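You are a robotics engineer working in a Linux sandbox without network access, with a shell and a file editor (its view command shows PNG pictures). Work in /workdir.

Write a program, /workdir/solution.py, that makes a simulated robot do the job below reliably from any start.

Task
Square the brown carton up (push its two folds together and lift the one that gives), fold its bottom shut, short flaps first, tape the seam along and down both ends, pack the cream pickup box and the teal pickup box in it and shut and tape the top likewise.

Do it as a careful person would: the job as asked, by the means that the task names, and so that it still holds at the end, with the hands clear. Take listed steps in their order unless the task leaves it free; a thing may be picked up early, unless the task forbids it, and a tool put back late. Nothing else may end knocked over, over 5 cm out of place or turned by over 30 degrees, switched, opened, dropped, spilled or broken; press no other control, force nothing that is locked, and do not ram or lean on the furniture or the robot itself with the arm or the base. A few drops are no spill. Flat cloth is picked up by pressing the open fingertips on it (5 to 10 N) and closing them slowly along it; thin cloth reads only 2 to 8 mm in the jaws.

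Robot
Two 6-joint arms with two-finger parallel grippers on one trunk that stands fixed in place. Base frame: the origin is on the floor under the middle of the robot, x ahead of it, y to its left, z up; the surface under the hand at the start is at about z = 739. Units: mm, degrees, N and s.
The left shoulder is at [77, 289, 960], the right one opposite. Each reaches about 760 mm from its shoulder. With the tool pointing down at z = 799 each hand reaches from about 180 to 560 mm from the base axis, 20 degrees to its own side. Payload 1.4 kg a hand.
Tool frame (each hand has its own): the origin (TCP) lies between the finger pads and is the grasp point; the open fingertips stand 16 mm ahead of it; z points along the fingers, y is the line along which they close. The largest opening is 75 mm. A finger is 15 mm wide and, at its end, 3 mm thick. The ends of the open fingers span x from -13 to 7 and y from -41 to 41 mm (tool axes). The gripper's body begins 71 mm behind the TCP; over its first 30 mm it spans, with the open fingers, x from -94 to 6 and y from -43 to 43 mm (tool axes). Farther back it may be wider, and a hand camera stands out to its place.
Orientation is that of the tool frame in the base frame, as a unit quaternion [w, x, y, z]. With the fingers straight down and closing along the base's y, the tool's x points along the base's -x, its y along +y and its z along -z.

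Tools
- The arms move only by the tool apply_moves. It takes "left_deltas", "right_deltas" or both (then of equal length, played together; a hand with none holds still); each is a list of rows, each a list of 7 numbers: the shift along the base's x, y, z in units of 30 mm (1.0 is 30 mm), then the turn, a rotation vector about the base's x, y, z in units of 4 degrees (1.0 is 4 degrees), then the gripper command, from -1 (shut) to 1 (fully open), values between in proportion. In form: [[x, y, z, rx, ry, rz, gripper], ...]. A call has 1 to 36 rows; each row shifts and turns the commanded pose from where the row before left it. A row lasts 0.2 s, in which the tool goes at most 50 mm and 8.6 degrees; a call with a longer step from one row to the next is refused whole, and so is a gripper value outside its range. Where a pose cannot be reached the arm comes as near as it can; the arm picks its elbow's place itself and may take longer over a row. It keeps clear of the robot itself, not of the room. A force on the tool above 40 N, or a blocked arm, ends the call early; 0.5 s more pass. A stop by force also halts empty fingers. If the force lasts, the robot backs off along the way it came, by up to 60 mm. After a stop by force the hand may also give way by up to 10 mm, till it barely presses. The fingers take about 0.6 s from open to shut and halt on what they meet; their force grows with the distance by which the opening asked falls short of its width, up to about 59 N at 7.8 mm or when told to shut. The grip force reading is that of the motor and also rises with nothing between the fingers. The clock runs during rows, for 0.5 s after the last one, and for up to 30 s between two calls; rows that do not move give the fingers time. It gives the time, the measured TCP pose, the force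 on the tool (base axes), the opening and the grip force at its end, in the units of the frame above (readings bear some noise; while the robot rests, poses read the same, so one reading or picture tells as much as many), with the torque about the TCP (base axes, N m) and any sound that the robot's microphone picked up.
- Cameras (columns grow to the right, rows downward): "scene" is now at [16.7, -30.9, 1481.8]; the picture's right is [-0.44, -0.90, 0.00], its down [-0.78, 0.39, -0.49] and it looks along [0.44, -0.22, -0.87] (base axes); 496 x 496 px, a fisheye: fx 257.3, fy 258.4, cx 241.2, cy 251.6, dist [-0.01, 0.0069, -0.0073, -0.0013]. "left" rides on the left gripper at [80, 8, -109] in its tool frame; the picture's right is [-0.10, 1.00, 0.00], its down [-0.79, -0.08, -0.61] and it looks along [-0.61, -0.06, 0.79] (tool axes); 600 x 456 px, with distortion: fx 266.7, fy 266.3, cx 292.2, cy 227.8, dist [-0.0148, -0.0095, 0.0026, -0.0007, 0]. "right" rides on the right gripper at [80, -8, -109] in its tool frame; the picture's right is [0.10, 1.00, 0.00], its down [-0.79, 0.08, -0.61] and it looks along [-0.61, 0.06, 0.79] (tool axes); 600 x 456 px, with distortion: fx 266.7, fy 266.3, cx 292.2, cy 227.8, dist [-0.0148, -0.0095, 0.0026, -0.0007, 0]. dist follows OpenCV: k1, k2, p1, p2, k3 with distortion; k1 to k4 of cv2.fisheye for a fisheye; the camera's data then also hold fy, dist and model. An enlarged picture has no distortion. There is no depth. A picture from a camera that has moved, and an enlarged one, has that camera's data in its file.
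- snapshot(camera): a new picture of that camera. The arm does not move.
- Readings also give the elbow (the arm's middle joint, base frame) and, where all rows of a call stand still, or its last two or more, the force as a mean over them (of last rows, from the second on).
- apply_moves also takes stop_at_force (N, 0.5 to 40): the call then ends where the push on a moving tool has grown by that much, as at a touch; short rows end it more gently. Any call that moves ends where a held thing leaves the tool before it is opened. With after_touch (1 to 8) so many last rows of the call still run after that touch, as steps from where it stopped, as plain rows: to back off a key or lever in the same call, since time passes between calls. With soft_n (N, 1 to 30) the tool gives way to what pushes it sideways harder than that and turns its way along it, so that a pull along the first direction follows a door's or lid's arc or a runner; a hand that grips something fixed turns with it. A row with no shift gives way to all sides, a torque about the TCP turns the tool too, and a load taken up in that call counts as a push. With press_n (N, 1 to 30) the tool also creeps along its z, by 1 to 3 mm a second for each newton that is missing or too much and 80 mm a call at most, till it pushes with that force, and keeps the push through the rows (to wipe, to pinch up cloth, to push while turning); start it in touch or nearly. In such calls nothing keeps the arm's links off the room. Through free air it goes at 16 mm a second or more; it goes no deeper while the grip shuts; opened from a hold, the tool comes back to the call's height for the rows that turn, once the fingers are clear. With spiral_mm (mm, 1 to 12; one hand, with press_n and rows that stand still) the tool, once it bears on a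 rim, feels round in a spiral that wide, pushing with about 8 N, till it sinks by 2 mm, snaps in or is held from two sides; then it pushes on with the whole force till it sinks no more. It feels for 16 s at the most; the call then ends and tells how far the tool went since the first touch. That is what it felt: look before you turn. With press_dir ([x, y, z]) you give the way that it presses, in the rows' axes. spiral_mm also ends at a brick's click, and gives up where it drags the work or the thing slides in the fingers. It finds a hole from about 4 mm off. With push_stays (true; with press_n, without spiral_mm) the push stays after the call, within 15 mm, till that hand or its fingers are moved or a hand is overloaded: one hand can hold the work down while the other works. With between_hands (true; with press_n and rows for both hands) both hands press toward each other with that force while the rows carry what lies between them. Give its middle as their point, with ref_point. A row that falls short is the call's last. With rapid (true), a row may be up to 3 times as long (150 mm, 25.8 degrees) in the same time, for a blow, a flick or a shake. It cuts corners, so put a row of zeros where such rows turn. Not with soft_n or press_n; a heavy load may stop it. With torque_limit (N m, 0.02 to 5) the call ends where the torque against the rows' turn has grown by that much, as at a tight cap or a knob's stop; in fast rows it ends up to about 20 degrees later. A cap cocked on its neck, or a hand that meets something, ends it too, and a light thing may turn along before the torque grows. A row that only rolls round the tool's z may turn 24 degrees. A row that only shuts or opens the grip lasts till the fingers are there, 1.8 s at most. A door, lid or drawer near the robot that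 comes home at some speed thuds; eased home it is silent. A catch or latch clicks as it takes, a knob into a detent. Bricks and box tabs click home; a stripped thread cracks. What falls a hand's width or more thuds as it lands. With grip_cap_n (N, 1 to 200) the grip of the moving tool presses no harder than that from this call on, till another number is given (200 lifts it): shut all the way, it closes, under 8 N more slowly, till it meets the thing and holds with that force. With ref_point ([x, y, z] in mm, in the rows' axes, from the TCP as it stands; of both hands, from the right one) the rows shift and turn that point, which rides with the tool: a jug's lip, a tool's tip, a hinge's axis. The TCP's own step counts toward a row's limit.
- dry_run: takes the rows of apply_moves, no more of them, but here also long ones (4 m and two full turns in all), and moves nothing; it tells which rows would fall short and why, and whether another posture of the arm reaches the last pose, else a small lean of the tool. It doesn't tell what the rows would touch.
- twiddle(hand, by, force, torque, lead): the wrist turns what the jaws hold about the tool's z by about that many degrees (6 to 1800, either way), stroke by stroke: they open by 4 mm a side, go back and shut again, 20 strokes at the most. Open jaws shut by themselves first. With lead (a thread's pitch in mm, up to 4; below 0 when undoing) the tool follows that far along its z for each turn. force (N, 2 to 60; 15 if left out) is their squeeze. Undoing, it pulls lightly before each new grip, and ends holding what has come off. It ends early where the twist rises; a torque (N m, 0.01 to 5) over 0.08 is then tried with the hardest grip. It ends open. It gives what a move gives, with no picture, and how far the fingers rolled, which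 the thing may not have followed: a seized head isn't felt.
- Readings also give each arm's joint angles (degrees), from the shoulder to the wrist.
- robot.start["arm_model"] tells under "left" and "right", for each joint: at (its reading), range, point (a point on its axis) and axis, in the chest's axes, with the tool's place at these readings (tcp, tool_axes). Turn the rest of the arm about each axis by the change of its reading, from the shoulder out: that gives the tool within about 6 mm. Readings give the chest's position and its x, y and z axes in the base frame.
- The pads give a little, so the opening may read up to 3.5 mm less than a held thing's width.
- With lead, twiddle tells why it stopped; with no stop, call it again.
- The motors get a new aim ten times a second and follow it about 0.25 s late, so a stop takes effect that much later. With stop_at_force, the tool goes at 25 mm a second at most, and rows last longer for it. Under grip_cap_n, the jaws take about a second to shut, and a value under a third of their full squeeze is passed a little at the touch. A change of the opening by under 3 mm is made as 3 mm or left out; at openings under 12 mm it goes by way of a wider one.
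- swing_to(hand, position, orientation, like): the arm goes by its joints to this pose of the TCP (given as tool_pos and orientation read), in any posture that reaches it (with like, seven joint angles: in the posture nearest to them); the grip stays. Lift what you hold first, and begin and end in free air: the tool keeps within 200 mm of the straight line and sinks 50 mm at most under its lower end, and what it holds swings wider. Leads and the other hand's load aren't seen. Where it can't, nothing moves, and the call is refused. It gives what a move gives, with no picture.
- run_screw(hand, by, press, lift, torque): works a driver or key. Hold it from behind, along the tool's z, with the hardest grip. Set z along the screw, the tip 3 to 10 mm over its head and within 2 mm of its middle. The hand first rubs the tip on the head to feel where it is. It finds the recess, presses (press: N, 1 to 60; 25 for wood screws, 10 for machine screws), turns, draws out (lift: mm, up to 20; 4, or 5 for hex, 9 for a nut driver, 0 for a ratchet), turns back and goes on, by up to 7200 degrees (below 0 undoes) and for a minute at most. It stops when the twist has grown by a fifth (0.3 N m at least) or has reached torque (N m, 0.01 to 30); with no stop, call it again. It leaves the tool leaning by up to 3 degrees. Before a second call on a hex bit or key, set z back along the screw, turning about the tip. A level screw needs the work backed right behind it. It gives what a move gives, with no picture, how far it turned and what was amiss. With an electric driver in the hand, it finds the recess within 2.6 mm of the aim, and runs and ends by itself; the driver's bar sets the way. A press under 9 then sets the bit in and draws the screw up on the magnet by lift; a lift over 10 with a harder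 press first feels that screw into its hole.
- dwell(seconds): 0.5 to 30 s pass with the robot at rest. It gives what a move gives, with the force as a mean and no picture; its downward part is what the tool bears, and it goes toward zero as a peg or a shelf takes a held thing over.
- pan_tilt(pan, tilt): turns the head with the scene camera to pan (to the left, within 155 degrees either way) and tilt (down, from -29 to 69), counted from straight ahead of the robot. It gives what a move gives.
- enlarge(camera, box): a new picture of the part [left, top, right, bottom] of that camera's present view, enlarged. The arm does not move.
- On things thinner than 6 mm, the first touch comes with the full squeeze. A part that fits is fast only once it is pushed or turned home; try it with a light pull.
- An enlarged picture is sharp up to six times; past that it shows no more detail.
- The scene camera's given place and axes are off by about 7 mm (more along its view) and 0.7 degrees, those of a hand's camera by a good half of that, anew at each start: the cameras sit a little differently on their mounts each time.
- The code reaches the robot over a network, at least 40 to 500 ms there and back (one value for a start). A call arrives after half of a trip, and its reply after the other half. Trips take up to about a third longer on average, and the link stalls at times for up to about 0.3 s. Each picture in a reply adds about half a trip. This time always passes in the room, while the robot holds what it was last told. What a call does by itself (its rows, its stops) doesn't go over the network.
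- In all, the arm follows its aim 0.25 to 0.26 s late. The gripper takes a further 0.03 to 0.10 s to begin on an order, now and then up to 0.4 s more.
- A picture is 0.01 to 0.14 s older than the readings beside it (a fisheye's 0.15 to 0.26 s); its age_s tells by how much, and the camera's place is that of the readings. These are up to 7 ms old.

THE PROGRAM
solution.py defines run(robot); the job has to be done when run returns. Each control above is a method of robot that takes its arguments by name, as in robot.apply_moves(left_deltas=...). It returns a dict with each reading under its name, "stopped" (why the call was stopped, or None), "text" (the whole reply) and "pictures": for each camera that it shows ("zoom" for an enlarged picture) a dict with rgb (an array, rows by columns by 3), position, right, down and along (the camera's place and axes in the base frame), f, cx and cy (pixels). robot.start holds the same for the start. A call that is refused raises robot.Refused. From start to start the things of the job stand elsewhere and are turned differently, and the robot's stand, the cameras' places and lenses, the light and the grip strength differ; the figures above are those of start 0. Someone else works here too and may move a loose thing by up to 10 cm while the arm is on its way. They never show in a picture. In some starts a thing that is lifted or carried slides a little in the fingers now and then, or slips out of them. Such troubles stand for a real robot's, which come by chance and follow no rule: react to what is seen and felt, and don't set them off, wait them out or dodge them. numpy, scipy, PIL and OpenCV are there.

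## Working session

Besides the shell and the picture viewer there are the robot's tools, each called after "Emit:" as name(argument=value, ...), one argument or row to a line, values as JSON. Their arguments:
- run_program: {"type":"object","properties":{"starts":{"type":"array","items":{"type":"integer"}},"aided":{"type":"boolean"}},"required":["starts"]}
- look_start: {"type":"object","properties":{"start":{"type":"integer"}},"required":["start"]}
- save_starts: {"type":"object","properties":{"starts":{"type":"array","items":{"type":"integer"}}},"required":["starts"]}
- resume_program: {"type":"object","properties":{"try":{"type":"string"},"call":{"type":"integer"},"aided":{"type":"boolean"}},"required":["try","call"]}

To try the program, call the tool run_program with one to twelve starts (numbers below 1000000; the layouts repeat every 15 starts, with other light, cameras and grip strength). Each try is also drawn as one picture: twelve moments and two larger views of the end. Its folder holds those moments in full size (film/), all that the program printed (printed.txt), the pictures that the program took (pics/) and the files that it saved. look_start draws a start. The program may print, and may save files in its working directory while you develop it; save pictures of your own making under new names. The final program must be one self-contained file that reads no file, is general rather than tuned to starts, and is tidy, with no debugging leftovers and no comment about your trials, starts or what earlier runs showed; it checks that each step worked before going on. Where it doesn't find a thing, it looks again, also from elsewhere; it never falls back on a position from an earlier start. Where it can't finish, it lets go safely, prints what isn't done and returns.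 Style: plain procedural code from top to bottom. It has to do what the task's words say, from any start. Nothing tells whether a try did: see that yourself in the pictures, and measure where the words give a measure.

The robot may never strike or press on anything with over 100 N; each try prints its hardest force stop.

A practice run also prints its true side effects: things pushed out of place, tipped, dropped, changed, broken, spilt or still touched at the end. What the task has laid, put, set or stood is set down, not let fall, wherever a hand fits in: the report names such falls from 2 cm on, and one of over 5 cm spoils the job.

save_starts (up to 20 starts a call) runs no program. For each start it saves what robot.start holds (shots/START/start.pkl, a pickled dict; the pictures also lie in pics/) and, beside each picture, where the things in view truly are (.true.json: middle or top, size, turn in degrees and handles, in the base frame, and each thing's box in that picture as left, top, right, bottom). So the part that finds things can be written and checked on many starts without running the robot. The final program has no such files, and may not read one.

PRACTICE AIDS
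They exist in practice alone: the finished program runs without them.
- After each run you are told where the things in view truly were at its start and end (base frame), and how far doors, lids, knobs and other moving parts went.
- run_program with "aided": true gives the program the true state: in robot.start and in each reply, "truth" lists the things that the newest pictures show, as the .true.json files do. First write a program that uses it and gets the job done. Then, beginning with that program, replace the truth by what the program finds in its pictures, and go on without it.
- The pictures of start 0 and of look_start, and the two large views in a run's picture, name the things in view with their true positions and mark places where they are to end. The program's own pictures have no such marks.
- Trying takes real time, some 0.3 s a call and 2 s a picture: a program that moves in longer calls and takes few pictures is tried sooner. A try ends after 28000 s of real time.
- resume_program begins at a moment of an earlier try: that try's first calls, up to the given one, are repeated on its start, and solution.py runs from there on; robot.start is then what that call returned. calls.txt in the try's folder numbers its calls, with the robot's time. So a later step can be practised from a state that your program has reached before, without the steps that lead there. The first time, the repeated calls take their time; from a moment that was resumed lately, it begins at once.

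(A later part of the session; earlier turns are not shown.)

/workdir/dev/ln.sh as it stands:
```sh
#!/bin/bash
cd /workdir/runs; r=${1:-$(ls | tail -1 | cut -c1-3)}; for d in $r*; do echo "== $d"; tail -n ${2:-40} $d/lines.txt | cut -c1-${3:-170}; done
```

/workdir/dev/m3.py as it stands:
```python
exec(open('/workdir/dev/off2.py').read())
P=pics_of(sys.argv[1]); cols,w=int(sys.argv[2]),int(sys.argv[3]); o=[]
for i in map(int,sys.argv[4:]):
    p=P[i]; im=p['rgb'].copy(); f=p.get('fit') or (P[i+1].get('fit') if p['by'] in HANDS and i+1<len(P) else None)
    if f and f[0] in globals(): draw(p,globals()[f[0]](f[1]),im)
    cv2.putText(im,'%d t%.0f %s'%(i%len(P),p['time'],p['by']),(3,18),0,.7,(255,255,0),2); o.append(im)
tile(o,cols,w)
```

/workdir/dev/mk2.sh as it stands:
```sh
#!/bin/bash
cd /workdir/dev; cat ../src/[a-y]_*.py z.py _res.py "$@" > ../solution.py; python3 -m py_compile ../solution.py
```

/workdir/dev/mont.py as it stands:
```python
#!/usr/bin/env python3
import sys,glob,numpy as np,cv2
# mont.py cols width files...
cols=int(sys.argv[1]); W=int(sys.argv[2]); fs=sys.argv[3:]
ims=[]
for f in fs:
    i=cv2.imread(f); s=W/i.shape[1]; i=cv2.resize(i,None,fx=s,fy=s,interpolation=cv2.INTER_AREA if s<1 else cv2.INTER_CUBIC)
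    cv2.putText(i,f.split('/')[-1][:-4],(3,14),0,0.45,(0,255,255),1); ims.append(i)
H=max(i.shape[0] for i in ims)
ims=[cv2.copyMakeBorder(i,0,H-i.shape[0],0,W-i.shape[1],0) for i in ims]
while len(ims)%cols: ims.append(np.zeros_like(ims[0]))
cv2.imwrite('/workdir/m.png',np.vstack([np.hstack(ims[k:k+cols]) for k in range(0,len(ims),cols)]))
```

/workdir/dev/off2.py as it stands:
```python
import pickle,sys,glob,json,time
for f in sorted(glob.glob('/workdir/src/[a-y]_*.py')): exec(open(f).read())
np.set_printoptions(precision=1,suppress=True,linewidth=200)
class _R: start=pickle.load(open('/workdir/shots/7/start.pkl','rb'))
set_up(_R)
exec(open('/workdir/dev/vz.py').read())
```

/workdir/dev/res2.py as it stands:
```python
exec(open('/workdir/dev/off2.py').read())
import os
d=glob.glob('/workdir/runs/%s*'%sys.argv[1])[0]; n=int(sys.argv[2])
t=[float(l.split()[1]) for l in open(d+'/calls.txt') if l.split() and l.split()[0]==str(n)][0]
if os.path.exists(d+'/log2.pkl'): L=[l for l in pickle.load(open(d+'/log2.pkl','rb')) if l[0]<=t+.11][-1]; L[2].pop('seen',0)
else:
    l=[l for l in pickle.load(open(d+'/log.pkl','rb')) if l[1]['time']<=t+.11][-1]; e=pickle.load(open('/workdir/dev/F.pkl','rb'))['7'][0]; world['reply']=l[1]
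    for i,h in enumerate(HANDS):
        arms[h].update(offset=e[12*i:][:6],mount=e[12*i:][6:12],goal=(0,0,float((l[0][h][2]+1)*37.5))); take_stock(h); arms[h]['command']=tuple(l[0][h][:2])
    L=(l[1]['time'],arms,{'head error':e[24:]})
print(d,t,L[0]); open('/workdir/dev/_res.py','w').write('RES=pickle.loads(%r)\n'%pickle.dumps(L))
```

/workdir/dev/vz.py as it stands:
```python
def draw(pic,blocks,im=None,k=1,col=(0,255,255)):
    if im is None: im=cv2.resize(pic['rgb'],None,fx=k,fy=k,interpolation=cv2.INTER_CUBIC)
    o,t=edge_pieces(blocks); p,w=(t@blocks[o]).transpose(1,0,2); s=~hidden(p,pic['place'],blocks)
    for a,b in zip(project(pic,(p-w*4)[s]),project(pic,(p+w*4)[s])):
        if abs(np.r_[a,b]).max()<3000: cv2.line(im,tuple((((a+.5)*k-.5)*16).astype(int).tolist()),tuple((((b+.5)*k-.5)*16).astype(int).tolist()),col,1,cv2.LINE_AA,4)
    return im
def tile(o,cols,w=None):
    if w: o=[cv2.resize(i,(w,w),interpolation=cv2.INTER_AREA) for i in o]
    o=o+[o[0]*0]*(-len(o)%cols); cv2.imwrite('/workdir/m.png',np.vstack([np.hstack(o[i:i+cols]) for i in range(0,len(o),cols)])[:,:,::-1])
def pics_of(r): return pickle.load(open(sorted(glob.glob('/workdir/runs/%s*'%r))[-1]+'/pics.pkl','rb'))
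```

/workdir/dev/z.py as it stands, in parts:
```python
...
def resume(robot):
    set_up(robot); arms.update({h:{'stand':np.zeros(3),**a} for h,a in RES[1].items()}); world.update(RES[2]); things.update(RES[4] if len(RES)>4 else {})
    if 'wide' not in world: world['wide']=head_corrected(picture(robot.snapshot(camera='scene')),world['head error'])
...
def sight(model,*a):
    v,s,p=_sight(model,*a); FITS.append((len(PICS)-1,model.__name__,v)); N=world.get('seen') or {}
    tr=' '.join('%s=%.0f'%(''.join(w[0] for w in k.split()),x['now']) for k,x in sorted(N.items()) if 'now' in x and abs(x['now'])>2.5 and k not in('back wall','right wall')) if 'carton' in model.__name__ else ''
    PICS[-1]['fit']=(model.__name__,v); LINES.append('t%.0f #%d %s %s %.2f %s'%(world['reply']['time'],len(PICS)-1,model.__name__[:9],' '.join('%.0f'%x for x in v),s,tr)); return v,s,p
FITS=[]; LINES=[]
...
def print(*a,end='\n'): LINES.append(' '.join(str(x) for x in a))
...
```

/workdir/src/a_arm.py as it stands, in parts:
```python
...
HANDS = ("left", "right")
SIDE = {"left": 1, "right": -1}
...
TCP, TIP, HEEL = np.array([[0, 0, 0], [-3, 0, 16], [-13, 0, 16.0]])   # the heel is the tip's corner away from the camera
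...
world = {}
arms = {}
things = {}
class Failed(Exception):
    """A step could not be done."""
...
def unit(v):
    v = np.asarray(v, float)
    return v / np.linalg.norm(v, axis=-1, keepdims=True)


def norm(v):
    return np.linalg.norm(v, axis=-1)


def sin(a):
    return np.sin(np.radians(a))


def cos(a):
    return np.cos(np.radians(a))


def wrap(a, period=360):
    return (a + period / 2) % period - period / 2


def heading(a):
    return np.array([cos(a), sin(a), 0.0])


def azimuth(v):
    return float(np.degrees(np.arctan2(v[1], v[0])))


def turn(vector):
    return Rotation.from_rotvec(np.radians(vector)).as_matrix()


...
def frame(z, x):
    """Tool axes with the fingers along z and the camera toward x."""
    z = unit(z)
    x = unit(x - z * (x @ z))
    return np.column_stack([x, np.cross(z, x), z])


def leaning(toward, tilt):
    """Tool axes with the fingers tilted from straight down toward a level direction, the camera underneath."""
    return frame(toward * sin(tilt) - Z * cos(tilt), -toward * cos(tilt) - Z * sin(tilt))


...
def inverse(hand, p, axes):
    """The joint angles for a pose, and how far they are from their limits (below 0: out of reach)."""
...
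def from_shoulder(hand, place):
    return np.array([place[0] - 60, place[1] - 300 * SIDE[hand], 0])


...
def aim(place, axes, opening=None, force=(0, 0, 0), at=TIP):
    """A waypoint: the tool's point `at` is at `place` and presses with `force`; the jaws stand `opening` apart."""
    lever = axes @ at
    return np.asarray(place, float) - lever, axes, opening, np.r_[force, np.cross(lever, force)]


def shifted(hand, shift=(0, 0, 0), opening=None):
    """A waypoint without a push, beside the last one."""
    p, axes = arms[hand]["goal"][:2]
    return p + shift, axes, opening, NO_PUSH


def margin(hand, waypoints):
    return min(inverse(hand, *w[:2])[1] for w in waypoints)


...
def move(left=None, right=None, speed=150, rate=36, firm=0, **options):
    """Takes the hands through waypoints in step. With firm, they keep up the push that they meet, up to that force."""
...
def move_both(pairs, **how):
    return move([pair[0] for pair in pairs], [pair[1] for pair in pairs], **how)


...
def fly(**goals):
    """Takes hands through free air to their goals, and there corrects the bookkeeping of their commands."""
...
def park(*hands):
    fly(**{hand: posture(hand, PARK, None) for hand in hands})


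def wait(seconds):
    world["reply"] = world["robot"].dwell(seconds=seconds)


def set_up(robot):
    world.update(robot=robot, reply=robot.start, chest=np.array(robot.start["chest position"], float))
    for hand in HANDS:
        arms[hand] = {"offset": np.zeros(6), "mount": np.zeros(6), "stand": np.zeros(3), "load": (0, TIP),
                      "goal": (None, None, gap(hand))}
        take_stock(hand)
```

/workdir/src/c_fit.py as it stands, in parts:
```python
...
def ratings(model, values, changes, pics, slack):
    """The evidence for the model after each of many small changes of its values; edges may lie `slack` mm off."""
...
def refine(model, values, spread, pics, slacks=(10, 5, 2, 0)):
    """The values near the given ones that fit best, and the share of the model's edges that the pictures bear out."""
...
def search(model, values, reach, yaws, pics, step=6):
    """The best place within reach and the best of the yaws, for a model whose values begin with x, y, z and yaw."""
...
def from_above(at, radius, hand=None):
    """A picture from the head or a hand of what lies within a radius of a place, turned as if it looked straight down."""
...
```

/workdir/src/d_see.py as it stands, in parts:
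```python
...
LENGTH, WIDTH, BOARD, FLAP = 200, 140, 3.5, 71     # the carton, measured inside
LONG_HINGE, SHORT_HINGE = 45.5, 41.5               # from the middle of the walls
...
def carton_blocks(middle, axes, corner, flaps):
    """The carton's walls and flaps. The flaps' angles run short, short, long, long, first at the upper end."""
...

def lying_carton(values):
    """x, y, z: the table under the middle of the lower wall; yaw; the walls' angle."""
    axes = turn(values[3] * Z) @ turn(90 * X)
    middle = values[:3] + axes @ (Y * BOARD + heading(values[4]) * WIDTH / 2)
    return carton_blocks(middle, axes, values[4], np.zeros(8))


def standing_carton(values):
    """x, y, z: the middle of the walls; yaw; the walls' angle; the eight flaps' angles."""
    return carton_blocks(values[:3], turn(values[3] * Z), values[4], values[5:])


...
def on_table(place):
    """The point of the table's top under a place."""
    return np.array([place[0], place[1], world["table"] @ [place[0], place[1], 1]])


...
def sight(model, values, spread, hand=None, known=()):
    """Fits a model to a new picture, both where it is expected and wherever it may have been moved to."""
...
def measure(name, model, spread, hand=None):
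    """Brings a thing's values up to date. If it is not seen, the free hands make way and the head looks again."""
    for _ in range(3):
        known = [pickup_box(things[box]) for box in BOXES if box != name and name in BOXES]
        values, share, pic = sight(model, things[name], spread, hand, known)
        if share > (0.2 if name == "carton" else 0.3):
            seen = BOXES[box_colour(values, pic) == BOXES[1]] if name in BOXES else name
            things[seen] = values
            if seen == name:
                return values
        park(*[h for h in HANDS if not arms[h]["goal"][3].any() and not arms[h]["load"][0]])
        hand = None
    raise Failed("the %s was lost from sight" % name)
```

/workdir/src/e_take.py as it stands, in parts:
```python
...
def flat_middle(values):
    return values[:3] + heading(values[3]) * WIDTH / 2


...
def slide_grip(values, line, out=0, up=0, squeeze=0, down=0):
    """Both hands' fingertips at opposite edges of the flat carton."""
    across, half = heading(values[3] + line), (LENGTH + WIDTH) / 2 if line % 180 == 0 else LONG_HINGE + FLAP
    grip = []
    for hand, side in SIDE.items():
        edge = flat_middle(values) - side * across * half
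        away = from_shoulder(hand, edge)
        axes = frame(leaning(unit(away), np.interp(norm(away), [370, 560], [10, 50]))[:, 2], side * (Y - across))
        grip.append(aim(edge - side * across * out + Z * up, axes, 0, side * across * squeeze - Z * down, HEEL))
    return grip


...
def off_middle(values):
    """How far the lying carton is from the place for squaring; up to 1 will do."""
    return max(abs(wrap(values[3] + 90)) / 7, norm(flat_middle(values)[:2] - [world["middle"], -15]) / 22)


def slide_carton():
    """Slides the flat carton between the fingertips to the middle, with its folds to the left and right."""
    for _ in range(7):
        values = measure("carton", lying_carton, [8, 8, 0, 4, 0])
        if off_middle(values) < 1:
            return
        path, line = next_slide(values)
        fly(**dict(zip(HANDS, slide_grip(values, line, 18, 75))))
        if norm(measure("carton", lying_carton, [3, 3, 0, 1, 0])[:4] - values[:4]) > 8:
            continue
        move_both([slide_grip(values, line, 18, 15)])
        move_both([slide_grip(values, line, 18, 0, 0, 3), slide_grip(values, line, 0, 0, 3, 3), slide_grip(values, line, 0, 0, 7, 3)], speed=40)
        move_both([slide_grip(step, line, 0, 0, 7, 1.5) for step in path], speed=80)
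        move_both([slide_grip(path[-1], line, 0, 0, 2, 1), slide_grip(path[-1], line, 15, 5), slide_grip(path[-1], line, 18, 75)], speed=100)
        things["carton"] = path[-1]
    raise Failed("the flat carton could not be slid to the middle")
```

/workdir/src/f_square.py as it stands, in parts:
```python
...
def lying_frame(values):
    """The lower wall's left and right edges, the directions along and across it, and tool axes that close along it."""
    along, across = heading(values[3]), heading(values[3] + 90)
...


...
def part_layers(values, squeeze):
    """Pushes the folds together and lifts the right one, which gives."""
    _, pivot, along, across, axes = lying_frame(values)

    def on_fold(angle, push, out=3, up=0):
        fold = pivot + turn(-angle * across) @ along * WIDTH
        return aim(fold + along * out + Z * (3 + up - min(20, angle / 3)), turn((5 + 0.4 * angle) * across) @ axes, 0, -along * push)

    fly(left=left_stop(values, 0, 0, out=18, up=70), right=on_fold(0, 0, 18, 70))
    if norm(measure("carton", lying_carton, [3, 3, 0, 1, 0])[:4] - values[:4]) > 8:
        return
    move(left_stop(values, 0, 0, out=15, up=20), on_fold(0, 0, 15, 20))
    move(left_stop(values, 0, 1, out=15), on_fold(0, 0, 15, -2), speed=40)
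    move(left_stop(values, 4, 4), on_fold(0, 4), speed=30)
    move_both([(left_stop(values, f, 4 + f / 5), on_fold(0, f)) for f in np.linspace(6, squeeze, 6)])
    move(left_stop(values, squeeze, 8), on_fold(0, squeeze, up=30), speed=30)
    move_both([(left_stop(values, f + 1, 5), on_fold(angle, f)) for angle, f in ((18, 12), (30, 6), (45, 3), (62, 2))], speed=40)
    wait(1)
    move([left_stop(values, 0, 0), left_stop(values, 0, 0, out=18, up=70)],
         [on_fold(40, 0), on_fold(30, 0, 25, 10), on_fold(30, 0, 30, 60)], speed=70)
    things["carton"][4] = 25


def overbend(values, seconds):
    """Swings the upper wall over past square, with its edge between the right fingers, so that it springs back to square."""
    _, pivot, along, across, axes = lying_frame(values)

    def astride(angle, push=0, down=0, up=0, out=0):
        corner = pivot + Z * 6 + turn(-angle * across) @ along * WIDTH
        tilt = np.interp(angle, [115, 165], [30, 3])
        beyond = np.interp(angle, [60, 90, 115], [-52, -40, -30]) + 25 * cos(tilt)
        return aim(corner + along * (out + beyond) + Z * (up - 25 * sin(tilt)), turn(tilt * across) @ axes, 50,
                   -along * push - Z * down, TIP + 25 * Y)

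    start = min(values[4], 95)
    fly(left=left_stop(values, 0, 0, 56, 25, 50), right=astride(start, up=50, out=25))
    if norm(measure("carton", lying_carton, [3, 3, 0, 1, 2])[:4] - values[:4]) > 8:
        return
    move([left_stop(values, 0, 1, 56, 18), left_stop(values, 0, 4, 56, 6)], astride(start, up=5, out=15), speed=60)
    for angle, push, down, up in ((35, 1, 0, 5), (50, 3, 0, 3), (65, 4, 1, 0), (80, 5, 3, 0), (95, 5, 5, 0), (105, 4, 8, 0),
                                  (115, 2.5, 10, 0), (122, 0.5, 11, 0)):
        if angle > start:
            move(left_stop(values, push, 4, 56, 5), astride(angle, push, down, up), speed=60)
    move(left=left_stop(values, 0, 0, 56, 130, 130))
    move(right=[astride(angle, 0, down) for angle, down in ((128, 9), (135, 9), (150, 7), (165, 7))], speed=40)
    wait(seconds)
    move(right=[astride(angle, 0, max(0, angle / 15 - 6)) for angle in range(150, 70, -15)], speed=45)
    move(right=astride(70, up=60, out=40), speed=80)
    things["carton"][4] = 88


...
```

```bash
cd /workdir/dev; cat > t3.py <<'E'
exec(open('/workdir/dev/off2.py').read())
P=pics_of('053')
for i in (6,7):
    T=P[i]['truth']
    for k,v in T.items():
        if 'flap' not in k: print(i,k,{a:b for a,b in v.items() if a not in('name','box')})
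E
python3 t3.py; cat e3.py; python3 mont.py 1 700 ../runs/053*/film/10_239s.png
```

```text
6 brown carton {'centre': [434.0, 55.0, 736.0], 'size': [200.0, 91.0, 4.0], 'yaw': -88.0, 'tilt': 0, 'foot_top_z': [735.0, 738.0]}
6 cream pickup box {'centre': [455.0, -342.0, 752.0], 'size': [94.0, 51.0, 34.0], 'yaw': -180.0, 'tilt': 0, 'foot_top_z': [735.0, 769.0]}
6 inside {'top': [394.0, 54.0, 808.0], 'size': [188.0, 128.0], 'yaw': -88.0}
6 teal pickup box {'centre': [584.0, -251.0, 752.0], 'size': [94.0, 51.0, 34.0], 'yaw': 101.0, 'tilt': 0, 'foot_top_z': [735.0, 769.0]}
6 left wall {'centre': [433.0, 90.0, 766.0], 'moves': 'turns', 'axis': [-1.0, -0.03, 0.0], 'pivot': [435.0, 25.0, 791.0], 'now': 21.9, 'shut_open': [90.0, 0.0]}
6 back wall {'centre': [438.0, -75.0, 792.0], 'moves': 'turns', 'axis': [-1.0, -0.03, 0.0], 'pivot': [441.0, -175.0, 791.0], 'now': 158.1, 'shut_open': [90.0, 0.0]}
6 red tape gun {'centre': [568.0, 358.0, 764.0], 'size': [307.0, 125.0, 58.0], 'yaw': -48.0, 'tilt': 0, 'foot_top_z': [735.0, 793.0], 'handles': [[493.0, 416.0, 764.0]]}
6 green jack plug {'centre': [592.0, -498.0, 777.0], 'size': [11.0, 11.0, 52.0], 'yaw': -92.0, 'tilt': 90, 'foot_top_z': [771.0, 782.0]}
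6 carton leaflet {'centre': [802.0, -54.0, 867.0], 'size': [420.0, 193.0, 265.0], 'yaw': -103.0, 'tilt': 0, 'foot_top_z': [735.0, 1000.0]}
7 brown carton {'centre': [442.0, -90.0, 736.0], 'size': [200.0, 91.0, 4.0], 'yaw': -88.0, 'tilt': 0, 'foot_top_z': [735.0, 738.0]}
7 cream pickup box {'centre': [455.0, -342.0, 752.0], 'size': [94.0, 51.0, 34.0], 'yaw': -180.0, 'tilt': 0, 'foot_top_z': [735.0, 769.0]}
7 inside {'top': [402.0, -91.0, 808.0], 'size': [188.0, 128.0], 'yaw': -88.0}
7 teal pickup box {'centre': [584.0, -251.0, 752.0], 'size': [94.0, 51.0, 34.0], 'yaw': 101.0, 'tilt': 0, 'foot_top_z': [735.0, 769.0]}
7 back wall {'centre': [441.0, -83.0, 880.0], 'moves': 'turns', 'axis': [-1.0, -0.04, 0.0], 'pivot': [446.0, -183.0, 878.0], 'now': 87.3, 'shut_open': [90.0, 0.0]}
7 right wall {'centre': [446.0, -188.0, 808.0], 'moves': 'turns', 'axis': [-1.0, -0.04, 0.0], 'pivot': [446.0, -189.0, 738.0], 'now': 92.7, 'shut_open': [90.0, 0.0]}
7 left wall {'centre': [437.0, 16.0, 808.0], 'moves': 'turns', 'axis': [-1.0, -0.04, 0.0], 'pivot': [437.0, 17.0, 878.0], 'now': 92.7, 'shut_open': [90.0, 0.0]}
7 red tape gun {'centre': [568.0, 358.0, 764.0], 'size': [307.0, 125.0, 58.0], 'yaw': -48.0, 'tilt': 0, 'foot_top_z': [735.0, 793.0], 'handles': [[493.0, 416.0, 764.0]]}
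def run(robot):
    init(robot); arm_init(robot.start); tprint(robot.start,'s')
    robot.pan_tilt(pan=5,tilt=62)
    mv(left=([300,330,950],DOWN,-1),right=([300,-330,950],DOWN,-1))
    zt=TR['cream pickup box']['foot_top_z'][0]
    tl,tr,zl,zr=42,5,-3,1
    yaw=TR['inside']['yaw']; e=rot(Z,yaw)@X; a=np.cross(Z,e)
    c=(np.array(TR['inside']['top'])+e*70+a*40); c[2]=zt
    R0=rot(Z,yaw+90)@DOWN; Rl=rot(a,-tl)@R0; Rr=rot(a,tr)@R0
    L=c-e*170+Z*zl; Rp=c+e*170+Z*zr
    mv(left=tip(L-e*15+Z*30,Rl),right=tip(Rp+e*15+Z*30,Rr))
    mv(left=tip(L-e*15-Z*3,Rl),right=tip(Rp+e*15-Z*3,Rr),v=40)
    mv(left=loaded('left',tip(L-e*3,Rl),e*4-Z*4),right=loaded('right',tip(Rp+e*3,Rr),-e*4),v=30)
    for F,ur in [(20,0),(20,30)]:
        mv(left=loaded('left',tip(L-e*3,Rl),e*F-Z*8),right=loaded('right',tip(Rp+e*3+Z*ur,Rr),-e*F),v=30,hold=1)
    truth('',at=c,w=90)
    piv=Rp-e*140
    def arc(th,F,r): return loaded('right',tip(piv+rot(a,-th)@e*r+e*3-Z*min(20,th/3),rot(a,th*.4)@Rr),-e*F)
    for th,F,r in ((18,12,140),(30,6,140),(45,3,140),(62,2,140)):
        mv(left=loaded('left',tip(L-e*3,Rl),e*(F+1)-Z*5),right=arc(th,F,r),v=60)
    truth('62',at=c,w=90)
    mv(right=arc(40,0,140),v=60); mv(right=arc(22,0,170),v=60)
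    truth('rel',at=c,w=90)
    Rv=rot(a,30)@R0
    def vee(th,fe,fz,up=0,out=0):
        K=piv+Z*2.5+rot(a,-th)@e*140; t=np.radians(max(th,60))
        ta=np.interp(th,[115,165],[30,3]); s,k=np.sin(np.radians(ta)),np.cos(np.radians(ta))
        d=np.interp(th,[115,140],[-43.2-21.5/np.tan(min(t,2))+3.5,-30])
        return loaded('right',tip(K+e*(out+d+25*k)+Z*(up+3.5-25*s),rot(a,ta)@R0),-e*fe-Z*fz,(-3,25,16))
    th0=TR['left wall']['now']
    mv(right=(*vee(th0,0,0,40,25),1/3)); mv(right=vee(th0,0,0,5,15),v=60)
    Rl2=rot(a,-14)@Rl
    for th,fe,fz,up in ((35,1,0,5),(50,3,0,3),(65,4,1,0),(80,5,3,0),(95,5,5,0),(105,4,8,0),(115,2.5,10,0)):
        mv(left=loaded('left',tip(L-e*3,Rl2),e*(fe)-Z*4),right=vee(th,fe,fz,up),v=60)
        if th>90: truth('%d'%th,at=c,w=90); show('',['right'])
    mv(left=loaded('left',tip(L-e*3,Rl2),-Z*3),right=vee(122,0.5,11),v=60)
    truth('122',at=c,w=90); show('',['right'])
    mv(left=(S['cmd']['left'][0]-e*130+Z*130,))
    for th,fz in ((135,9),(150,7),(165,7)):
        mv(right=vee(th-7,0,fz),v=60); mv(right=vee(th,0,fz),v=60); truth('th%d'%th,at=c,w=90); show('',['right'])
    robot.dwell(seconds=5); truth('dw',at=c,w=90)
    for th,fz in ((150,4),(135,3),(120,2),(105,1),(90,0),(75,0),(60,0)):
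        mv(right=vee(th+7,0,fz),v=60); mv(right=vee(th,0,fz),v=60); truth('th%d'%th,at=c,w=90); show('',['right'])
    mv(right=(S['cmd']['right'][0]+e*80+Z*50,),v=50)
    truth('end',at=c,w=90)
```

View /workdir/m.png

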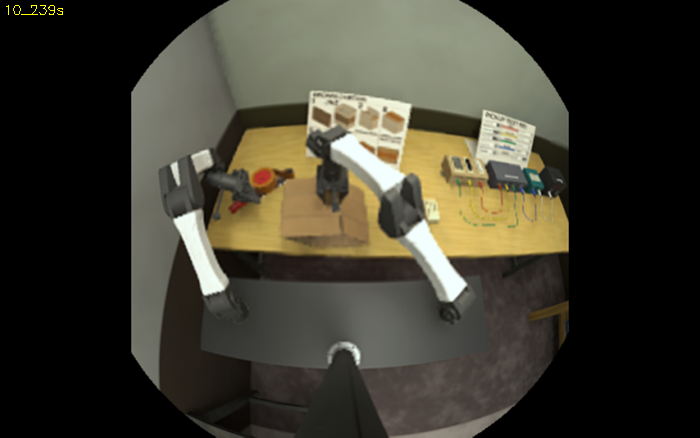

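```bash
cd /workdir
python3 - <<'E'
import re
def sub(f,a,b):
    s=open('/workdir/src/'+f).read(); assert s.count(a)==1,(f,a,s.count(a)); open('/workdir/src/'+f,'w').write(s.replace(a,b))
sub('d_see.py','''def lying_carton(values):
    """x, y, z: the table under the middle of the lower wall; yaw; the walls' angle."""
    axes = turn(values[3] * Z) @ turn(90 * X)
    middle = values[:3] + axes @ (Y * BOARD + heading(values[4]) * WIDTH / 2)
    return carton_blocks(middle, axes, values[4], np.zeros(8))
''','''def lying_carton(values):
    """x, y, z: the table under the middle of the lower wall; yaw; the walls' angle."""
    axes = turn(values[3] * Z) @ turn(90 * X)
    middle = values[:3] + axes @ (Y * BOARD + heading(values[4]) * WIDTH / 2)
    return carton_blocks(middle, axes, values[4], open_flaps())


def open_flaps():
    """The flaps' angles before the end that is next has been folded."""
    return np.repeat([0, 90 * world["taped ends"]], 4)
''')
sub('a_arm.py','''    world.update(robot=robot, reply=robot.start, chest=np.array(robot.start["chest position"], float))
''','''    world.update({"robot": robot, "reply": robot.start, "chest": np.array(robot.start["chest position"], float), "taped ends": 0})
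''')
s=open('/workdir/src/d_see.py').read().rstrip('\n')+'''


def recognise(options):
    """Measures the carton as that one of several (model, values) which a new picture bears out best. Returns its index."""
    park(*HANDS)
    pic = from_above(on_table(things["carton"]) + Z * 70, 330)
    fits = []
    for model, values in options:
        found = search(model, values, 160, values[3] + np.arange(-36, 37, 6), [pic])
        fits.append(refine(model, found, ([6, 6, 0, 3, 6] + [6] * 8)[:len(values)], [pic]))
    best = int(np.argmax([share for _, share in fits]))
    things["carton"] = fits[best][0]
    measure("carton", options[best][0], ([3, 3, 0, 1, 2] + [4] * 8)[:len(things["carton"])])
    return best


def carton_moved(model):
    """Looks whether the carton is still where the hands are about to take it."""
    before = things["carton"]
    return norm(measure("carton", model, ([3, 3, 0, 1, 1] + [1] * 8)[:len(before)])[:4] - before[:4]) > 8


'''
open('/workdir/src/d_see.py','w').write(s)
sub('d_see.py','if share > (0.2 if name == "carton" else 0.3):','if share > (0.22 if name == "carton" else 0.3):')
sub('e_take.py','''        if norm(measure("carton", lying_carton, [3, 3, 0, 1, 0])[:4] - values[:4]) > 8:''','''        if carton_moved(lying_carton):''')
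sub('e_take.py','''        edge = flat_middle(values) - side * across * half
''','''        edge = flat_middle(values) - side * across * half
        if side * cos(line) < -0.5:
            edge = edge + WIDTH * (heading(values[3]) * (cos(values[4]) - 1) + Z * max(0, sin(values[4] - 6)))
''')
s=open('/workdir/src/f_square.py').read()
s=re.sub(r'if norm\(measure\("carton", lying_carton, \[3, 3, 0, 1, \d\]\)\[:4\] - values\[:4\]\) > 8:','if carton_moved(lying_carton):',s)
s=s.replace('''[-52, -40, -30]) + 25 * cos(tilt)
        return aim(corner + along * (out + beyond) + Z * (up - 25 * sin(tilt)), turn(tilt * across) @ axes, 50,
                   -along * push - Z * down, TIP + 25 * Y)''','''[-52, -40, -30])
        return aim(corner + along * (out + beyond) + Z * up, turn(tilt * across) @ axes, 50, -along * push - Z * down, TIP + 25 * Y)''')
s=s.replace('''    things["carton"][4] = 25
''','')
s=s[:s.index('    move(right=[astride(angle, 0, down) for')]+'''    move(right=[astride(angle, 0, down) for angle, down in ((128, 10), (135, 14), (138, 20))], speed=40)
    wait(seconds)
    move(right=[astride(angle, 0, down, up) for angle, down, up in ((135, 4, 0), (120, 1, 3), (105, 0, 10), (95, 0, 30), (85, 0, 70))], speed=45)


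def square_up():
    for attempt in range(10):
        recognise([(lying_carton, np.r_[things["carton"][:4], angle]) for angle in (2, 15, 30, 45, 60, 75, 90, 105)])
        angle = things["carton"][4]
        if abs(angle - 91) < 6:
            return
        if angle < 45 and off_middle(things["carton"]) > (1 if angle < 12 else 2):
            slide_carton()
        if angle < 12:
            part_layers(things["carton"], 20 + attempt % 3 * 2)
        else:
            overbend(things["carton"], 4)
    raise Failed("the carton could not be squared up")


def leg_height():
    """How high the middle of the standing carton's walls is."""
    return LONG_HINGE + (BOARD / 2 if world["taped ends"] else FLAP)


def raise_near_end(values, place):
    """Takes the lying carton by the upper flap at its near end and stands it on its far end."""
    _, _, along, across, _ = lying_frame(values)
    edge, axes = values[:3] + across * leg_height(), frame(turn(30 * Z) @ across, along)
    way = place - edge - across * (WIDTH / 2 + BOARD)

    def on_flap(angle, opening, shift=0):
        rim = edge + turn(-angle * along) @ (Z * 145 - across * (leg_height() + LONG_HINGE + FLAP))
        held = turn(-max(angle, 35) * along)
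        return aim(rim + held @ (across * 22 + Z * opening / 2) + shift, held @ axes, opening, at=TCP)

    fly(right=on_flap(0, 75, along * 100 - across * 40 + Z * 50))
    if carton_moved(lying_carton):
        return
    move(right=[on_flap(0, 75, along * 20 - across * 45 - Z * 12), on_flap(0, 75, -Z * 12)])
    move(right=[on_flap(*step) for step in ((5, 75), (15, 65), (25, 45), (32, 25), (35, 0), (35, 0), (35, 0))], speed=80, grip_cap_n=200)
    move(right=[on_flap(35 + 55 * s, 0, way * s + Z * 14) for s in np.linspace(0, 1, 8)])
    move(right=on_flap(90, 0, way - Z * 3), speed=40)
    move(right=[shifted("right", opening=36)] * 3 + [shifted("right", -arms["right"]["goal"][1][:, 2] * 70)])


def stand_up(y):
    """Stands the lying carton on its far end, at y in the middle of the table."""
    place = on_table([world["middle"], y])
    for _ in range(4):
        lying = things["carton"]
        raise_near_end(lying, place)
        if recognise([(lying_carton, lying), (standing_carton, np.r_[place + Z * leg_height(), lying[3] + 180, 90, open_flaps()])]):
            return
    raise Failed("the carton could not be stood up")


'''
open('/workdir/src/f_square.py','w').write(s)
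open('/workdir/src/g_fold.py','w').write('''# ---------------------------------------------------------------- turning the standing carton and folding its flaps
# The left hand works on the flaps at the positive end and side of the carton's axes, the right hand on the others.

SEAM_YAW = 48


def carton_axes(values):
    return heading(values[3]), heading(values[3] + 90)


def see_flaps(expected=None):
    """Measures the standing carton. Returns the angles of its upper flaps: short, short, long, long."""
    values = things["carton"].copy()
    values[5:9] = values[5:9] if expected is None else expected
    values, _, pic = sight(standing_carton, values, [5, 5, 0, 3, 2] + [6] * 4 + [2] * 4)

    def support(option):
        evidence, count = ratings(standing_carton, option, np.zeros((1, len(option))), [pic], 3)
        return evidence[0] - 0.25 * count

    for i in (7, 8, 5, 6):
        values = max((np.r_[values[:i], angle, values[i + 1:]] for angle in range(-30, 112, 2)), key=support)
    things["carton"] = values
    return measure("carton", standing_carton, [2, 2, 0, 1, 1] + [2] * 8)[5:9]


def facing(hand, place, toward, tilt, skew=28):
    """Leaning tool axes that point toward a direction, skewed by so much at most toward where the arm reaches better."""
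    off = wrap(azimuth(from_shoulder(hand, place)) - 25 * SIDE[hand] - azimuth(toward))
    return leaning(heading(azimuth(toward) + np.clip(off, -skew, skew)), tilt)


def on_end_walls(values, out=0, up=0, squeeze=0):
    grip = []
    for hand, side in SIDE.items():
        inward = -side * heading(values[3])
        spot = values[:3] - inward * (LENGTH / 2 + BOARD)
        grip.append(aim(spot - inward * out + Z * (8 + up), facing(hand, spot, inward, 55, 22), 0, inward * squeeze, HEEL))
    return grip


def turn_carton(y, yaw):
    """Moves the standing carton between the fingertips to y in the middle of the table, and turns it."""
    goal = np.array([world["middle"], y, things["carton"][2], yaw])
    for _ in range(5):
        start = things["carton"][:4]
        if norm(goal[:2] - start[:2]) < 14 and abs(yaw - start[3]) < 4:
            return
        fly(**dict(zip(HANDS, on_end_walls(start, 55, 130))))
        if carton_moved(standing_carton):
            continue
        move_both([on_end_walls(start, 45, 20), on_end_walls(start, 12)])
        move_both([on_end_walls(start, 0, 0, squeeze) for squeeze in (2, 5, 8)], speed=40)
        move_both([on_end_walls(start + s * (goal - start), 0, 5, 8) for s in np.linspace(0, 1, 7)], speed=60)
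        move_both([on_end_walls(goal, 0, 0, 6), on_end_walls(goal), on_end_walls(goal, 45, 20), on_end_walls(goal, 55, 130)], speed=100)
        things["carton"] = np.r_[goal, things["carton"][4:]]
        see_flaps()
    raise Failed("the carton could not be turned")


def on_short_flaps(values, inward_by, up, push=0, tilt=35):
    """Both hands' fingertips at a place counted from the short flaps' hinges."""
    along, across = carton_axes(values)
    return [aim(values[:3] + side * (along * (LENGTH / 2 - inward_by) + across * 12) + Z * (SHORT_HINGE + up), leaning(-side * along, tilt),
                0, -unit(side * along * up + Z * inward_by) * push) for side in (1, -1)]


def fold_short_flaps():
    """Bends both short flaps far down, so that they spring back to about level."""
    arc = [(8, 55, 4), (38, 50, 4), (55, 30, 4), (61, 0, 4), (53, -28, 4), (41, -45, 4, 22), (25, -52, 4, 15), (9, -55, 4, 8)]
    for attempt in range(4):
        turn_carton(0, 90)
        values = things["carton"]
        fly(**dict(zip(HANDS, on_short_flaps(values, -30, 110))))
        if carton_moved(standing_carton):
            continue
        move_both([on_short_flaps(values, -30, 55)])
        move_both([on_short_flaps(values, *step) for step in arc], speed=60)
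        wait(0.5 + 2 * attempt)
        move_both([on_short_flaps(values, *step[:2], 0, *step[3:]) for step in arc[:1:-1] + [(30, 70), (-30, 120)]], speed=60)
        park(*HANDS)
        if see_flaps([92, 92, *values[7:9]])[:2].min() > 86:
            return
    raise Failed("the short flaps would not stay folded")


def on_long_flaps(values, inward_by, up, tilt=52):
    """Both hands' fingertips at a place counted from the long flaps' hinges."""
    across, grip = carton_axes(values)[1], []
    for hand, side in SIDE.items():
        hinge = values[:3] + side * across * (WIDTH + BOARD) / 2 + Z * LONG_HINGE
        grip.append(aim(hinge - side * across * inward_by + Z * up, facing(hand, hinge, -side * across, tilt), 0))
    return grip


LONG_ARC = [(-12, 50), (-5, 50), (1, 50), (7, 50), (13, 49), (19, 47), (24, 44), (29, 41), (34, 36), (38, 31), (42, 25, 50), (45, 19, 48),
            (47, 14, 46), (48, 11, 46)]


def fold_long_flaps():
    """Creases both long flaps at once, so that they stay about half shut."""
    for _ in range(4):
        values = things["carton"]
        fly(**dict(zip(HANDS, on_long_flaps(values, -50, 105))))
        if carton_moved(standing_carton):
            continue
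        move_both([on_long_flaps(values, -45, 60), on_long_flaps(values, -28, 50)])
        for step in LONG_ARC:
            move_both([on_long_flaps(values, *step)], speed=60, firm=15)
        wait(15)
        move_both([on_long_flaps(values, *step) for step in ((42, 25, 50), (25, 60), (-35, 105))], speed=60)
        park(*HANDS)
        if see_flaps([92, 92, 44, 44])[2:].min() > 35:
            return
    raise Failed("the long flaps would not stay folded")


''')
E
cd dev; cat > ed.py <<'E'
def sub(f,a,b,n=1):
    import glob
    f=glob.glob('/workdir/src/'+f+'*.py')[0]; s=open(f).read(); assert s.count(a)==n,(f,a,s.count(a)); open(f,'w').write(s.replace(a,b))
def redef(f,name,new):
    import glob,re
    f=glob.glob('/workdir/src/'+f+'*.py')[0]; s=open(f).read(); m=re.search(r'^def %s\(.*?\n\n\n'%name,s,re.S|re.M); assert m,name
    open(f,'w').write(s[:m.start()]+(new.strip('\n')+'\n\n\n' if new else '')+s[m.end():])
E
cat > t3.py <<'E'
exec(open('/workdir/dev/off2.py').read())
def rep(tag,pairs):
    for i,h in enumerate(HANDS):
        Q=np.array([inverse(h,*p[i][:2])[0] for p in pairs]); print(tag,h,round(margin(h,[p[i] for p in pairs])),Q.min(0).round(),Q.max(0).round())
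for x in (350,410):
  for z in (116,47):
    print(x,z)
    v=lambda y,a: np.array([x,y,735+z,a,90.])
    rep('turn',[on_end_walls(v(y,a),*o) for y,a in ((0,90),(50,48)) for o in((0,0),(55,130))])
    rep('short',[on_short_flaps(v(0,90),*o) for o in((-30,110),(61,0),(9,-55,4,8))])
    rep('long',[on_long_flaps(v(50,48),*o) for o in[(-50,105)]+LONG_ARC])
E
python3 t3.py
```

```text
350 116
turn left -28 [-17. -15.  37. -11. -53.  35.] [ -1.  52. 148. 116. -39. 121.]
turn right 20 [  5. -35. 126. -23.  24. -49.] [ 40.   1. 155.  36.  47. -18.]
short left 20 [-39.   2.  97.  35. -33.  50.] [-20.  23. 112.  68.  -6.  66.]
short right 18 [ 18.   7.  91.  37.   6. -68.] [ 37.  27. 106.  70.  33. -52.]
long left 32 [-31. -37. 134.   9. -33.  24.] [-22.  -6. 143.  40. -24.  30.]
long right -5 [ 20.  29.  41.  49.  44. -89.] [ 35.  45.  86.  93.  52. -69.]
350 47
turn left -10 [-17. -10.  58. -34. -53.  35.] [ -1.  50. 152.  98. -39. 121.]
turn right 16 [  5. -31. 139. -50.  24. -49.] [ 40.  20. 159.  18.  47. -18.]
short left 35 [-39.   2. 112.  20. -33.  50.] [-20.  31. 121.  53.  -6.  66.]
short right 34 [ 18.   7. 106.  22.   6. -68.] [ 37.  34. 115.  54.  33. -52.]
long left 20 [-31. -37. 143. -12. -33.  24.] [-22.   4. 155.  24. -24.  30.]
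long right 14 [ 20.  34.  63.  36.  44. -89.] [ 35.  42.  95.  74.  52. -69.]
410 116
turn left -45 [-14.  -1.  21.  -7. -53.  38.] [ -1.  63. 134. 121. -42. 121.]
turn right 31 [  4. -22. 115. -20.  29. -50.] [ 33.  13. 144.  35.  48. -23.]
short left 15 [-34.  15.  81.  42. -33.  56.] [-16.  33.  97.  73.  -7.  70.]
short right 13 [ 15.  21.  74.  45.   7. -72.] [ 32.  37.  90.  75.  34. -57.]
long left 39 [-28. -26. 124.   6. -31.  22.] [-19.   4. 136.  32. -22.  28.]
long right -39 [ 18.  44.  21.  62.  45. -93.] [ 31.  59.  64. 103.  52. -75.]
410 47
turn left -21 [-14.   3.  21. -24. -53.  38.] [ -1.  69. 138. 115. -42. 121.]
turn right 27 [  4. -16. 126. -40.  29. -50.] [ 33.  27. 148.  18.  48. -23.]
short left 31 [-34.  15.  97.  27. -33.  56.] [-16.  39. 105.  57.  -7.  70.]
short right 29 [ 15.  20.  90.  31.   7. -72.] [ 32.  43.  99.  59.  34. -57.]
long left 28 [-28. -23. 133. -12. -31.  22.] [-19.  13. 147.  15. -22.  28.]
long right -10 [ 18.  47.  21.  49.  45. -93.] [ 31.  65.  74.  96.  52. -75.]
```

```bash
cd /workdir/dev; cat > t3.py <<'E'
exec(open('/workdir/dev/off2.py').read())
def mg(h,ws): return round(min(min(m,q[2]-42) for q,m in (inverse(h,*w[:2]) for w in ws)))
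x=410
for y,a in ((50,48),(0,48),(-40,48),(50,35),(0,35),(-40,35),(0,20)):
    c=np.array([x,y,735+116.]); s,v=heading(a),heading(a+90)
    print(y,a,'long R',[[mg('right',[aim(c-v*(72-i)+Z*(45+u),leaning(heading(a+90-k),t)) for i,u in((-40,95),(-12,50),(48,11))]) for t in (40,52,65)] for k in (28,40,50)],
     'turn L',[[mg('left',[aim(c+s*(103+o)+Z*(8+u),leaning(heading(a+180+k),t),at=HEEL) for o,u in((0,0),(40,60))]) for t in (40,55,70)] for k in (35,45,55)])
E
python3 t3.py
```

```text
50 48 long R [[-35, -28, -25], [-21, -3, 14], [-1, 20, 29]] turn L [[9, 7, -6], [23, 29, 18], [36, 36, 21]]
0 48 long R [[-25, -23, -26], [-16, 1, 9], [7, 22, 26]] turn L [[14, 17, 13], [27, 34, 19], [37, 39, 25]]
-40 48 long R [[-21, -22, -28], [-9, -3, -4], [10, 19, 24]] turn L [[11, 20, 18], [25, 36, 21], [35, 41, 29]]
50 35 long R [[-1, 14, 24], [17, 33, 30], [27, 44, 38]] turn L [[-21, -28, -45], [-8, -8, -21], [13, 21, 18]]
0 35 long R [[4, 9, 12], [20, 31, 26], [31, 44, 33]] turn L [[-22, -27, -41], [-14, -4, -4], [11, 23, 19]]
-40 35 long R [[0, 2, -1], [16, 25, 24], [28, 40, 29]] turn L [[-29, -29, -38], [-21, -4, 4], [6, 23, 21]]
0 20 long R [[26, 37, 27], [37, 47, 36], [44, 54, 40]] turn L [[-79, -96, -116], [-56, -63, -79], [-30, -26, -30]]
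```

```bash
cd /workdir/dev; python3 - <<'E'
from ed import *
redef('g','facing','''
def facing(hand, place, toward, tilt):
    """Leaning tool axes that point toward a direction, or as nearly as the arm can with ease."""
    off = wrap(azimuth(toward) - azimuth(from_shoulder(hand, place)))
    return leaning(heading(azimuth(toward) - np.clip(off - np.clip(off, -55, 55), -46, 46)), tilt)
''')
sub('g','facing(hand, spot, inward, 55, 22)','facing(hand, spot, inward, 52)')
sub('g','on_end_walls(start, 55, 130)','on_end_walls(start, 50, 60)')
sub('g','on_end_walls(start, 45, 20), on_end_walls(start, 12)','on_end_walls(start, 40, 10), on_end_walls(start, 12)')
sub('g','on_end_walls(goal, 45, 20), on_end_walls(goal, 55, 130)','on_end_walls(goal, 40, 10), on_end_walls(goal, 50, 60)')
sub('g','up, tilt=52):','up, tilt=54):')
sub('g','values, -50, 105)','values, -50, 90)')
sub('g','(-35, 105)','(-35, 90)')
E
cat > f7.py <<'E'
def main(robot):
    resume(robot); square_up(); stand_up(0); fold_short_flaps(); turn_carton(50,SEAM_YAW); fold_long_flaps()
E
sed -i "s/PICS\[-1\]\['fit'\]=(model.__name__,v);/PICS[-1]['fit']=(model.__name__,v.copy(),model(v));/" z.py; sed -i "s/if f and f\[0\] in globals(): draw(p,globals()\[f\[0\]\](f\[1\]),im)/if f: draw(p,f[2],im)/" m3.py
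sed -i "s/LINES.append('t%.0f #%d %s/LINES.append('t%.0f #%d %s/" z.py
python3 res2.py 052_start12 117; ./mk2.sh f7.py
```

```text
/workdir/runs/052_start12 188.5 188.5
```

Emit:
resume_program(
  try="052_start12",
  call=117,
  aided=true,
)

```text
start 12: the program ran to its end; ended at 389 s after 93 calls; force stops 1, the hardest at 40 N; side effects: none; picture: runs/054_start12/film.png
truly, at the start (base frame, mm): brown carton middle [443.0, 45.0, 736.0], turned -7.0 degrees; cream pickup box middle [455.0, -342.0, 752.0], turned -180.0 degrees; brown carton inside top [438.0, 6.0, 808.0], turned -7.0 degrees; teal pickup box middle [573.0, -234.0, 752.0], turned 100.0 degrees; brown carton left wall middle [413.0, 49.0, 743.0], turned to 2.0 degrees (shut 90.0, open 0.0); brown carton left top flap middle [423.0, 125.0, 743.0], turned to 0.0 degrees (shut 90.0, open 0.0); brown carton front top flap middle [453.0, 126.0, 736.0], turned to 0.0 degrees (shut 90.0, open 0.0); brown carton left bottom flap middle [404.0, -28.0, 743.0], turned to 0.0 degrees (shut 90.0, open 0.0); brown carton front bottom flap middle [433.0, -36.0, 736.0], turned to 0.0 degrees (shut 90.0, open 0.0); brown carton back wall middle [582.0, 28.0, 745.0], turned to 178.0 degrees (shut 90.0, open 0.0); brown carton back top flap middle [592.0, 108.0, 745.0], turned to 0.0 degrees (shut 90.0, open 0.0); brown carton back bottom flap middle [572.0, -53.0, 745.0], turned to 0.0 degrees (shut 90.0, open 0.0); red tape gun middle [519.0, 301.0, 764.0], turned -1.0 degrees; brown carton right bottom flap middle [602.0, -53.0, 739.0], turned to -0.0 degrees (shut 90.0, open 0.0); green jack plug middle [592.0, -498.0, 777.0], turned -92.0 degrees; yellow jack plug middle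 [590.0, -558.0, 777.0], turned -92.0 degrees
truly, at the end (base frame, mm): brown carton middle [366.0, 88.0, 851.0], turned -125.0 degrees; cream pickup box middle [455.0, -342.0, 752.0], turned -180.0 degrees; brown carton inside top [425.0, 47.0, 891.0], turned -125.0 degrees; teal pickup box middle [584.0, -251.0, 752.0], turned 101.0 degrees; brown carton left wall middle [482.0, 127.0, 851.0], turned to 87.2 degrees (shut 90.0, open 0.0); brown carton right wall middle [364.0, -39.0, 851.0], turned to 87.2 degrees (shut 90.0, open 0.0); brown carton left bottom flap middle [460.0, 99.0, 890.0], turned to 94.5 degrees (shut 90.0, open 0.0); brown carton right bottom flap middle [386.0, -11.0, 890.0], turned to 94.7 degrees (shut 90.0, open 0.0); brown carton left top flap middle [481.0, 127.0, 774.0], turned to 1.3 degrees (shut 90.0, open 0.0); brown carton right top flap middle [364.0, -39.0, 774.0], turned to -0.0 degrees (shut 90.0, open 0.0); brown carton front bottom flap middle [366.0, 88.0, 932.0], turned to 0.3 degrees (shut 90.0, open 0.0); brown carton back bottom flap middle [479.0, 0.0, 932.0], turned to 1.0 degrees (shut 90.0, open 0.0); brown carton back wall middle [480.0, 0.0, 851.0], turned to 92.8 degrees (shut 90.0, open 0.0); brown carton front top flap middle [366.0, 88.0, 770.0], turned to 0.1 degrees (shut 90.0, open 0.0); red tape gun middle [568.0, 358.0, 764.0], turned -48.0 degrees; brown carton back top flap middle [479.0, 0.0, 770.0], turned to 0.8 degrees (shut 90.0, open 0.0)
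truly, parts that move: brown carton left wall turns from 90 (shut) to 0 (open) degrees: 2 at the start, 2 to 135 on the way, 87.2 at the end; brown carton left top flap turns from 90 (shut) to 0 (open) degrees: 0 at the start, 0 to 1.4 on the way, 1.3 at the end; brown carton front top flap turns from 90 (shut) to 0 (open) degrees: 0 at the start, 0 to 1.3 on the way, 0.1 at the end; brown carton left bottom flap turns from 90 (shut) to 0 (open) degrees: 0 at the start, 0 to 170 on the way, 94.5 at the end; brown carton front bottom flap turns from 90 (shut) to 0 (open) degrees: 0 at the start, 0 to 0.3 on the way, 0.3 at the end; brown carton back wall turns from 90 (shut) to 0 (open) degrees: 178 at the start, 45 to 178 on the way, 92.8 at the end; brown carton back top flap turns from 90 (shut) to 0 (open) degrees: 0 at the start, 0 to 0.8 on the way, 0.8 at the end; brown carton back bottom flap turns from 90 (shut) to 0 (open) degrees: 0 at the start, -1.3 to 1 on the way, 1 at the end
FAILED the carton could not be turned
```

```bash
cd /workdir/dev; ./ln.sh
```

```text
== 054_start12
t190 #1 lying_car 427 52 728 -89 2 0.40 
t198 #2 lying_car 426 52 728 -89 1 0.38 
t218 #4 lying_car 427 55 728 -88 22 0.39 lw=22
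t227 #5 lying_car 427 55 728 -88 22 0.38 lw=22
  !! stopped in row 2 (right hand): the force on the tool passed its limit at 40 N (the readings are from after the stop); the commanded pose is now the measured one
t255 #7 lying_car 430 43 728 -90 91 0.41 lw=91
t265 #8 lying_car 430 42 728 -90 91 0.38 lw=91
!!! reach (-1, 'right', 3, array([ 28.,  54.,  21.,  90.,  26., -59.])) [('stand_up', 1075), ('raise_near_end', 1067)]
t282 #10 standing_ 411 4 845 91 88 1 1 1 -1 1 -0 -0 -0 0.37 lw=88
t289 #11 standing_ 411 4 845 91 88 0 1 1 -1 1 -0 0 -0 0.36 lw=88
t306 #12 standing_ 413 4 845 91 87 92 97 5 -2 2 0 -0 -0 0.41 lbf=101 lw=87 rbf=101
t306 #13 standing_ 414 3 845 91 87 95 95 2 -2 2 0 -0 -0 0.41 lbf=101 lw=87 rbf=101
t315 #14 standing_ 414 3 845 91 87 96 95 2 -2 1 0 -0 0 0.40 lbf=101 lw=87 rbf=101
t325 #15 standing_ 397 59 845 55 88 99 99 1 1 1 -0 0 1 0.37 lbf=100 lw=87 rbf=100
t325 #16 standing_ 397 60 845 55 88 100 98 2 -1 -0 0 0 1 0.35 lbf=100 lw=87 rbf=100
t332 #17 standing_ 397 59 845 55 88 100 98 1 -2 -1 0 -0 2 0.36 lbf=100 lw=87 rbf=100
t340 #18 standing_ 415 44 845 54 88 97 95 1 -2 -2 1 -0 1 0.37 lbf=96 lw=87 rbf=96
t340 #19 standing_ 415 44 845 54 87 96 95 2 1 -1 0 -0 1 0.37 lbf=96 lw=87 rbf=96
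t347 #20 standing_ 415 45 845 54 87 96 95 1 1 -1 -0 0 1 0.39 lbf=96 lw=87 rbf=96
t355 #21 standing_ 417 44 845 54 87 94 94 1 1 -2 -0 0 1 0.37 lbf=95 lw=87 rbf=95
t355 #22 standing_ 417 44 845 55 87 93 94 1 1 -3 -0 0 1 0.38 lbf=95 lw=87 rbf=95
t362 #23 standing_ 417 44 845 55 87 94 94 1 0 -3 -0 0 1 0.39 lbf=95 lw=87 rbf=95
t370 #24 standing_ 417 45 845 55 87 95 94 1 1 -3 -0 -0 2 0.37 lbf=95 lw=87 rbf=95
t370 #25 standing_ 416 44 845 55 88 94 94 1 -0 -2 1 0 1 0.37 lbf=95 lw=87 rbf=95
t377 #26 standing_ 416 45 845 55 88 94 94 2 -0 -2 0 0 2 0.37 lbf=95 lw=87 rbf=95
t386 #27 standing_ 416 45 845 55 88 95 94 1 1 -3 0 -0 2 0.37 lbf=94 lw=87 rbf=95
t386 #28 standing_ 416 45 845 55 87 94 94 1 0 -5 -1 -0 2 0.38 lbf=94 lw=87 rbf=95
FAILED the carton could not be turned
```

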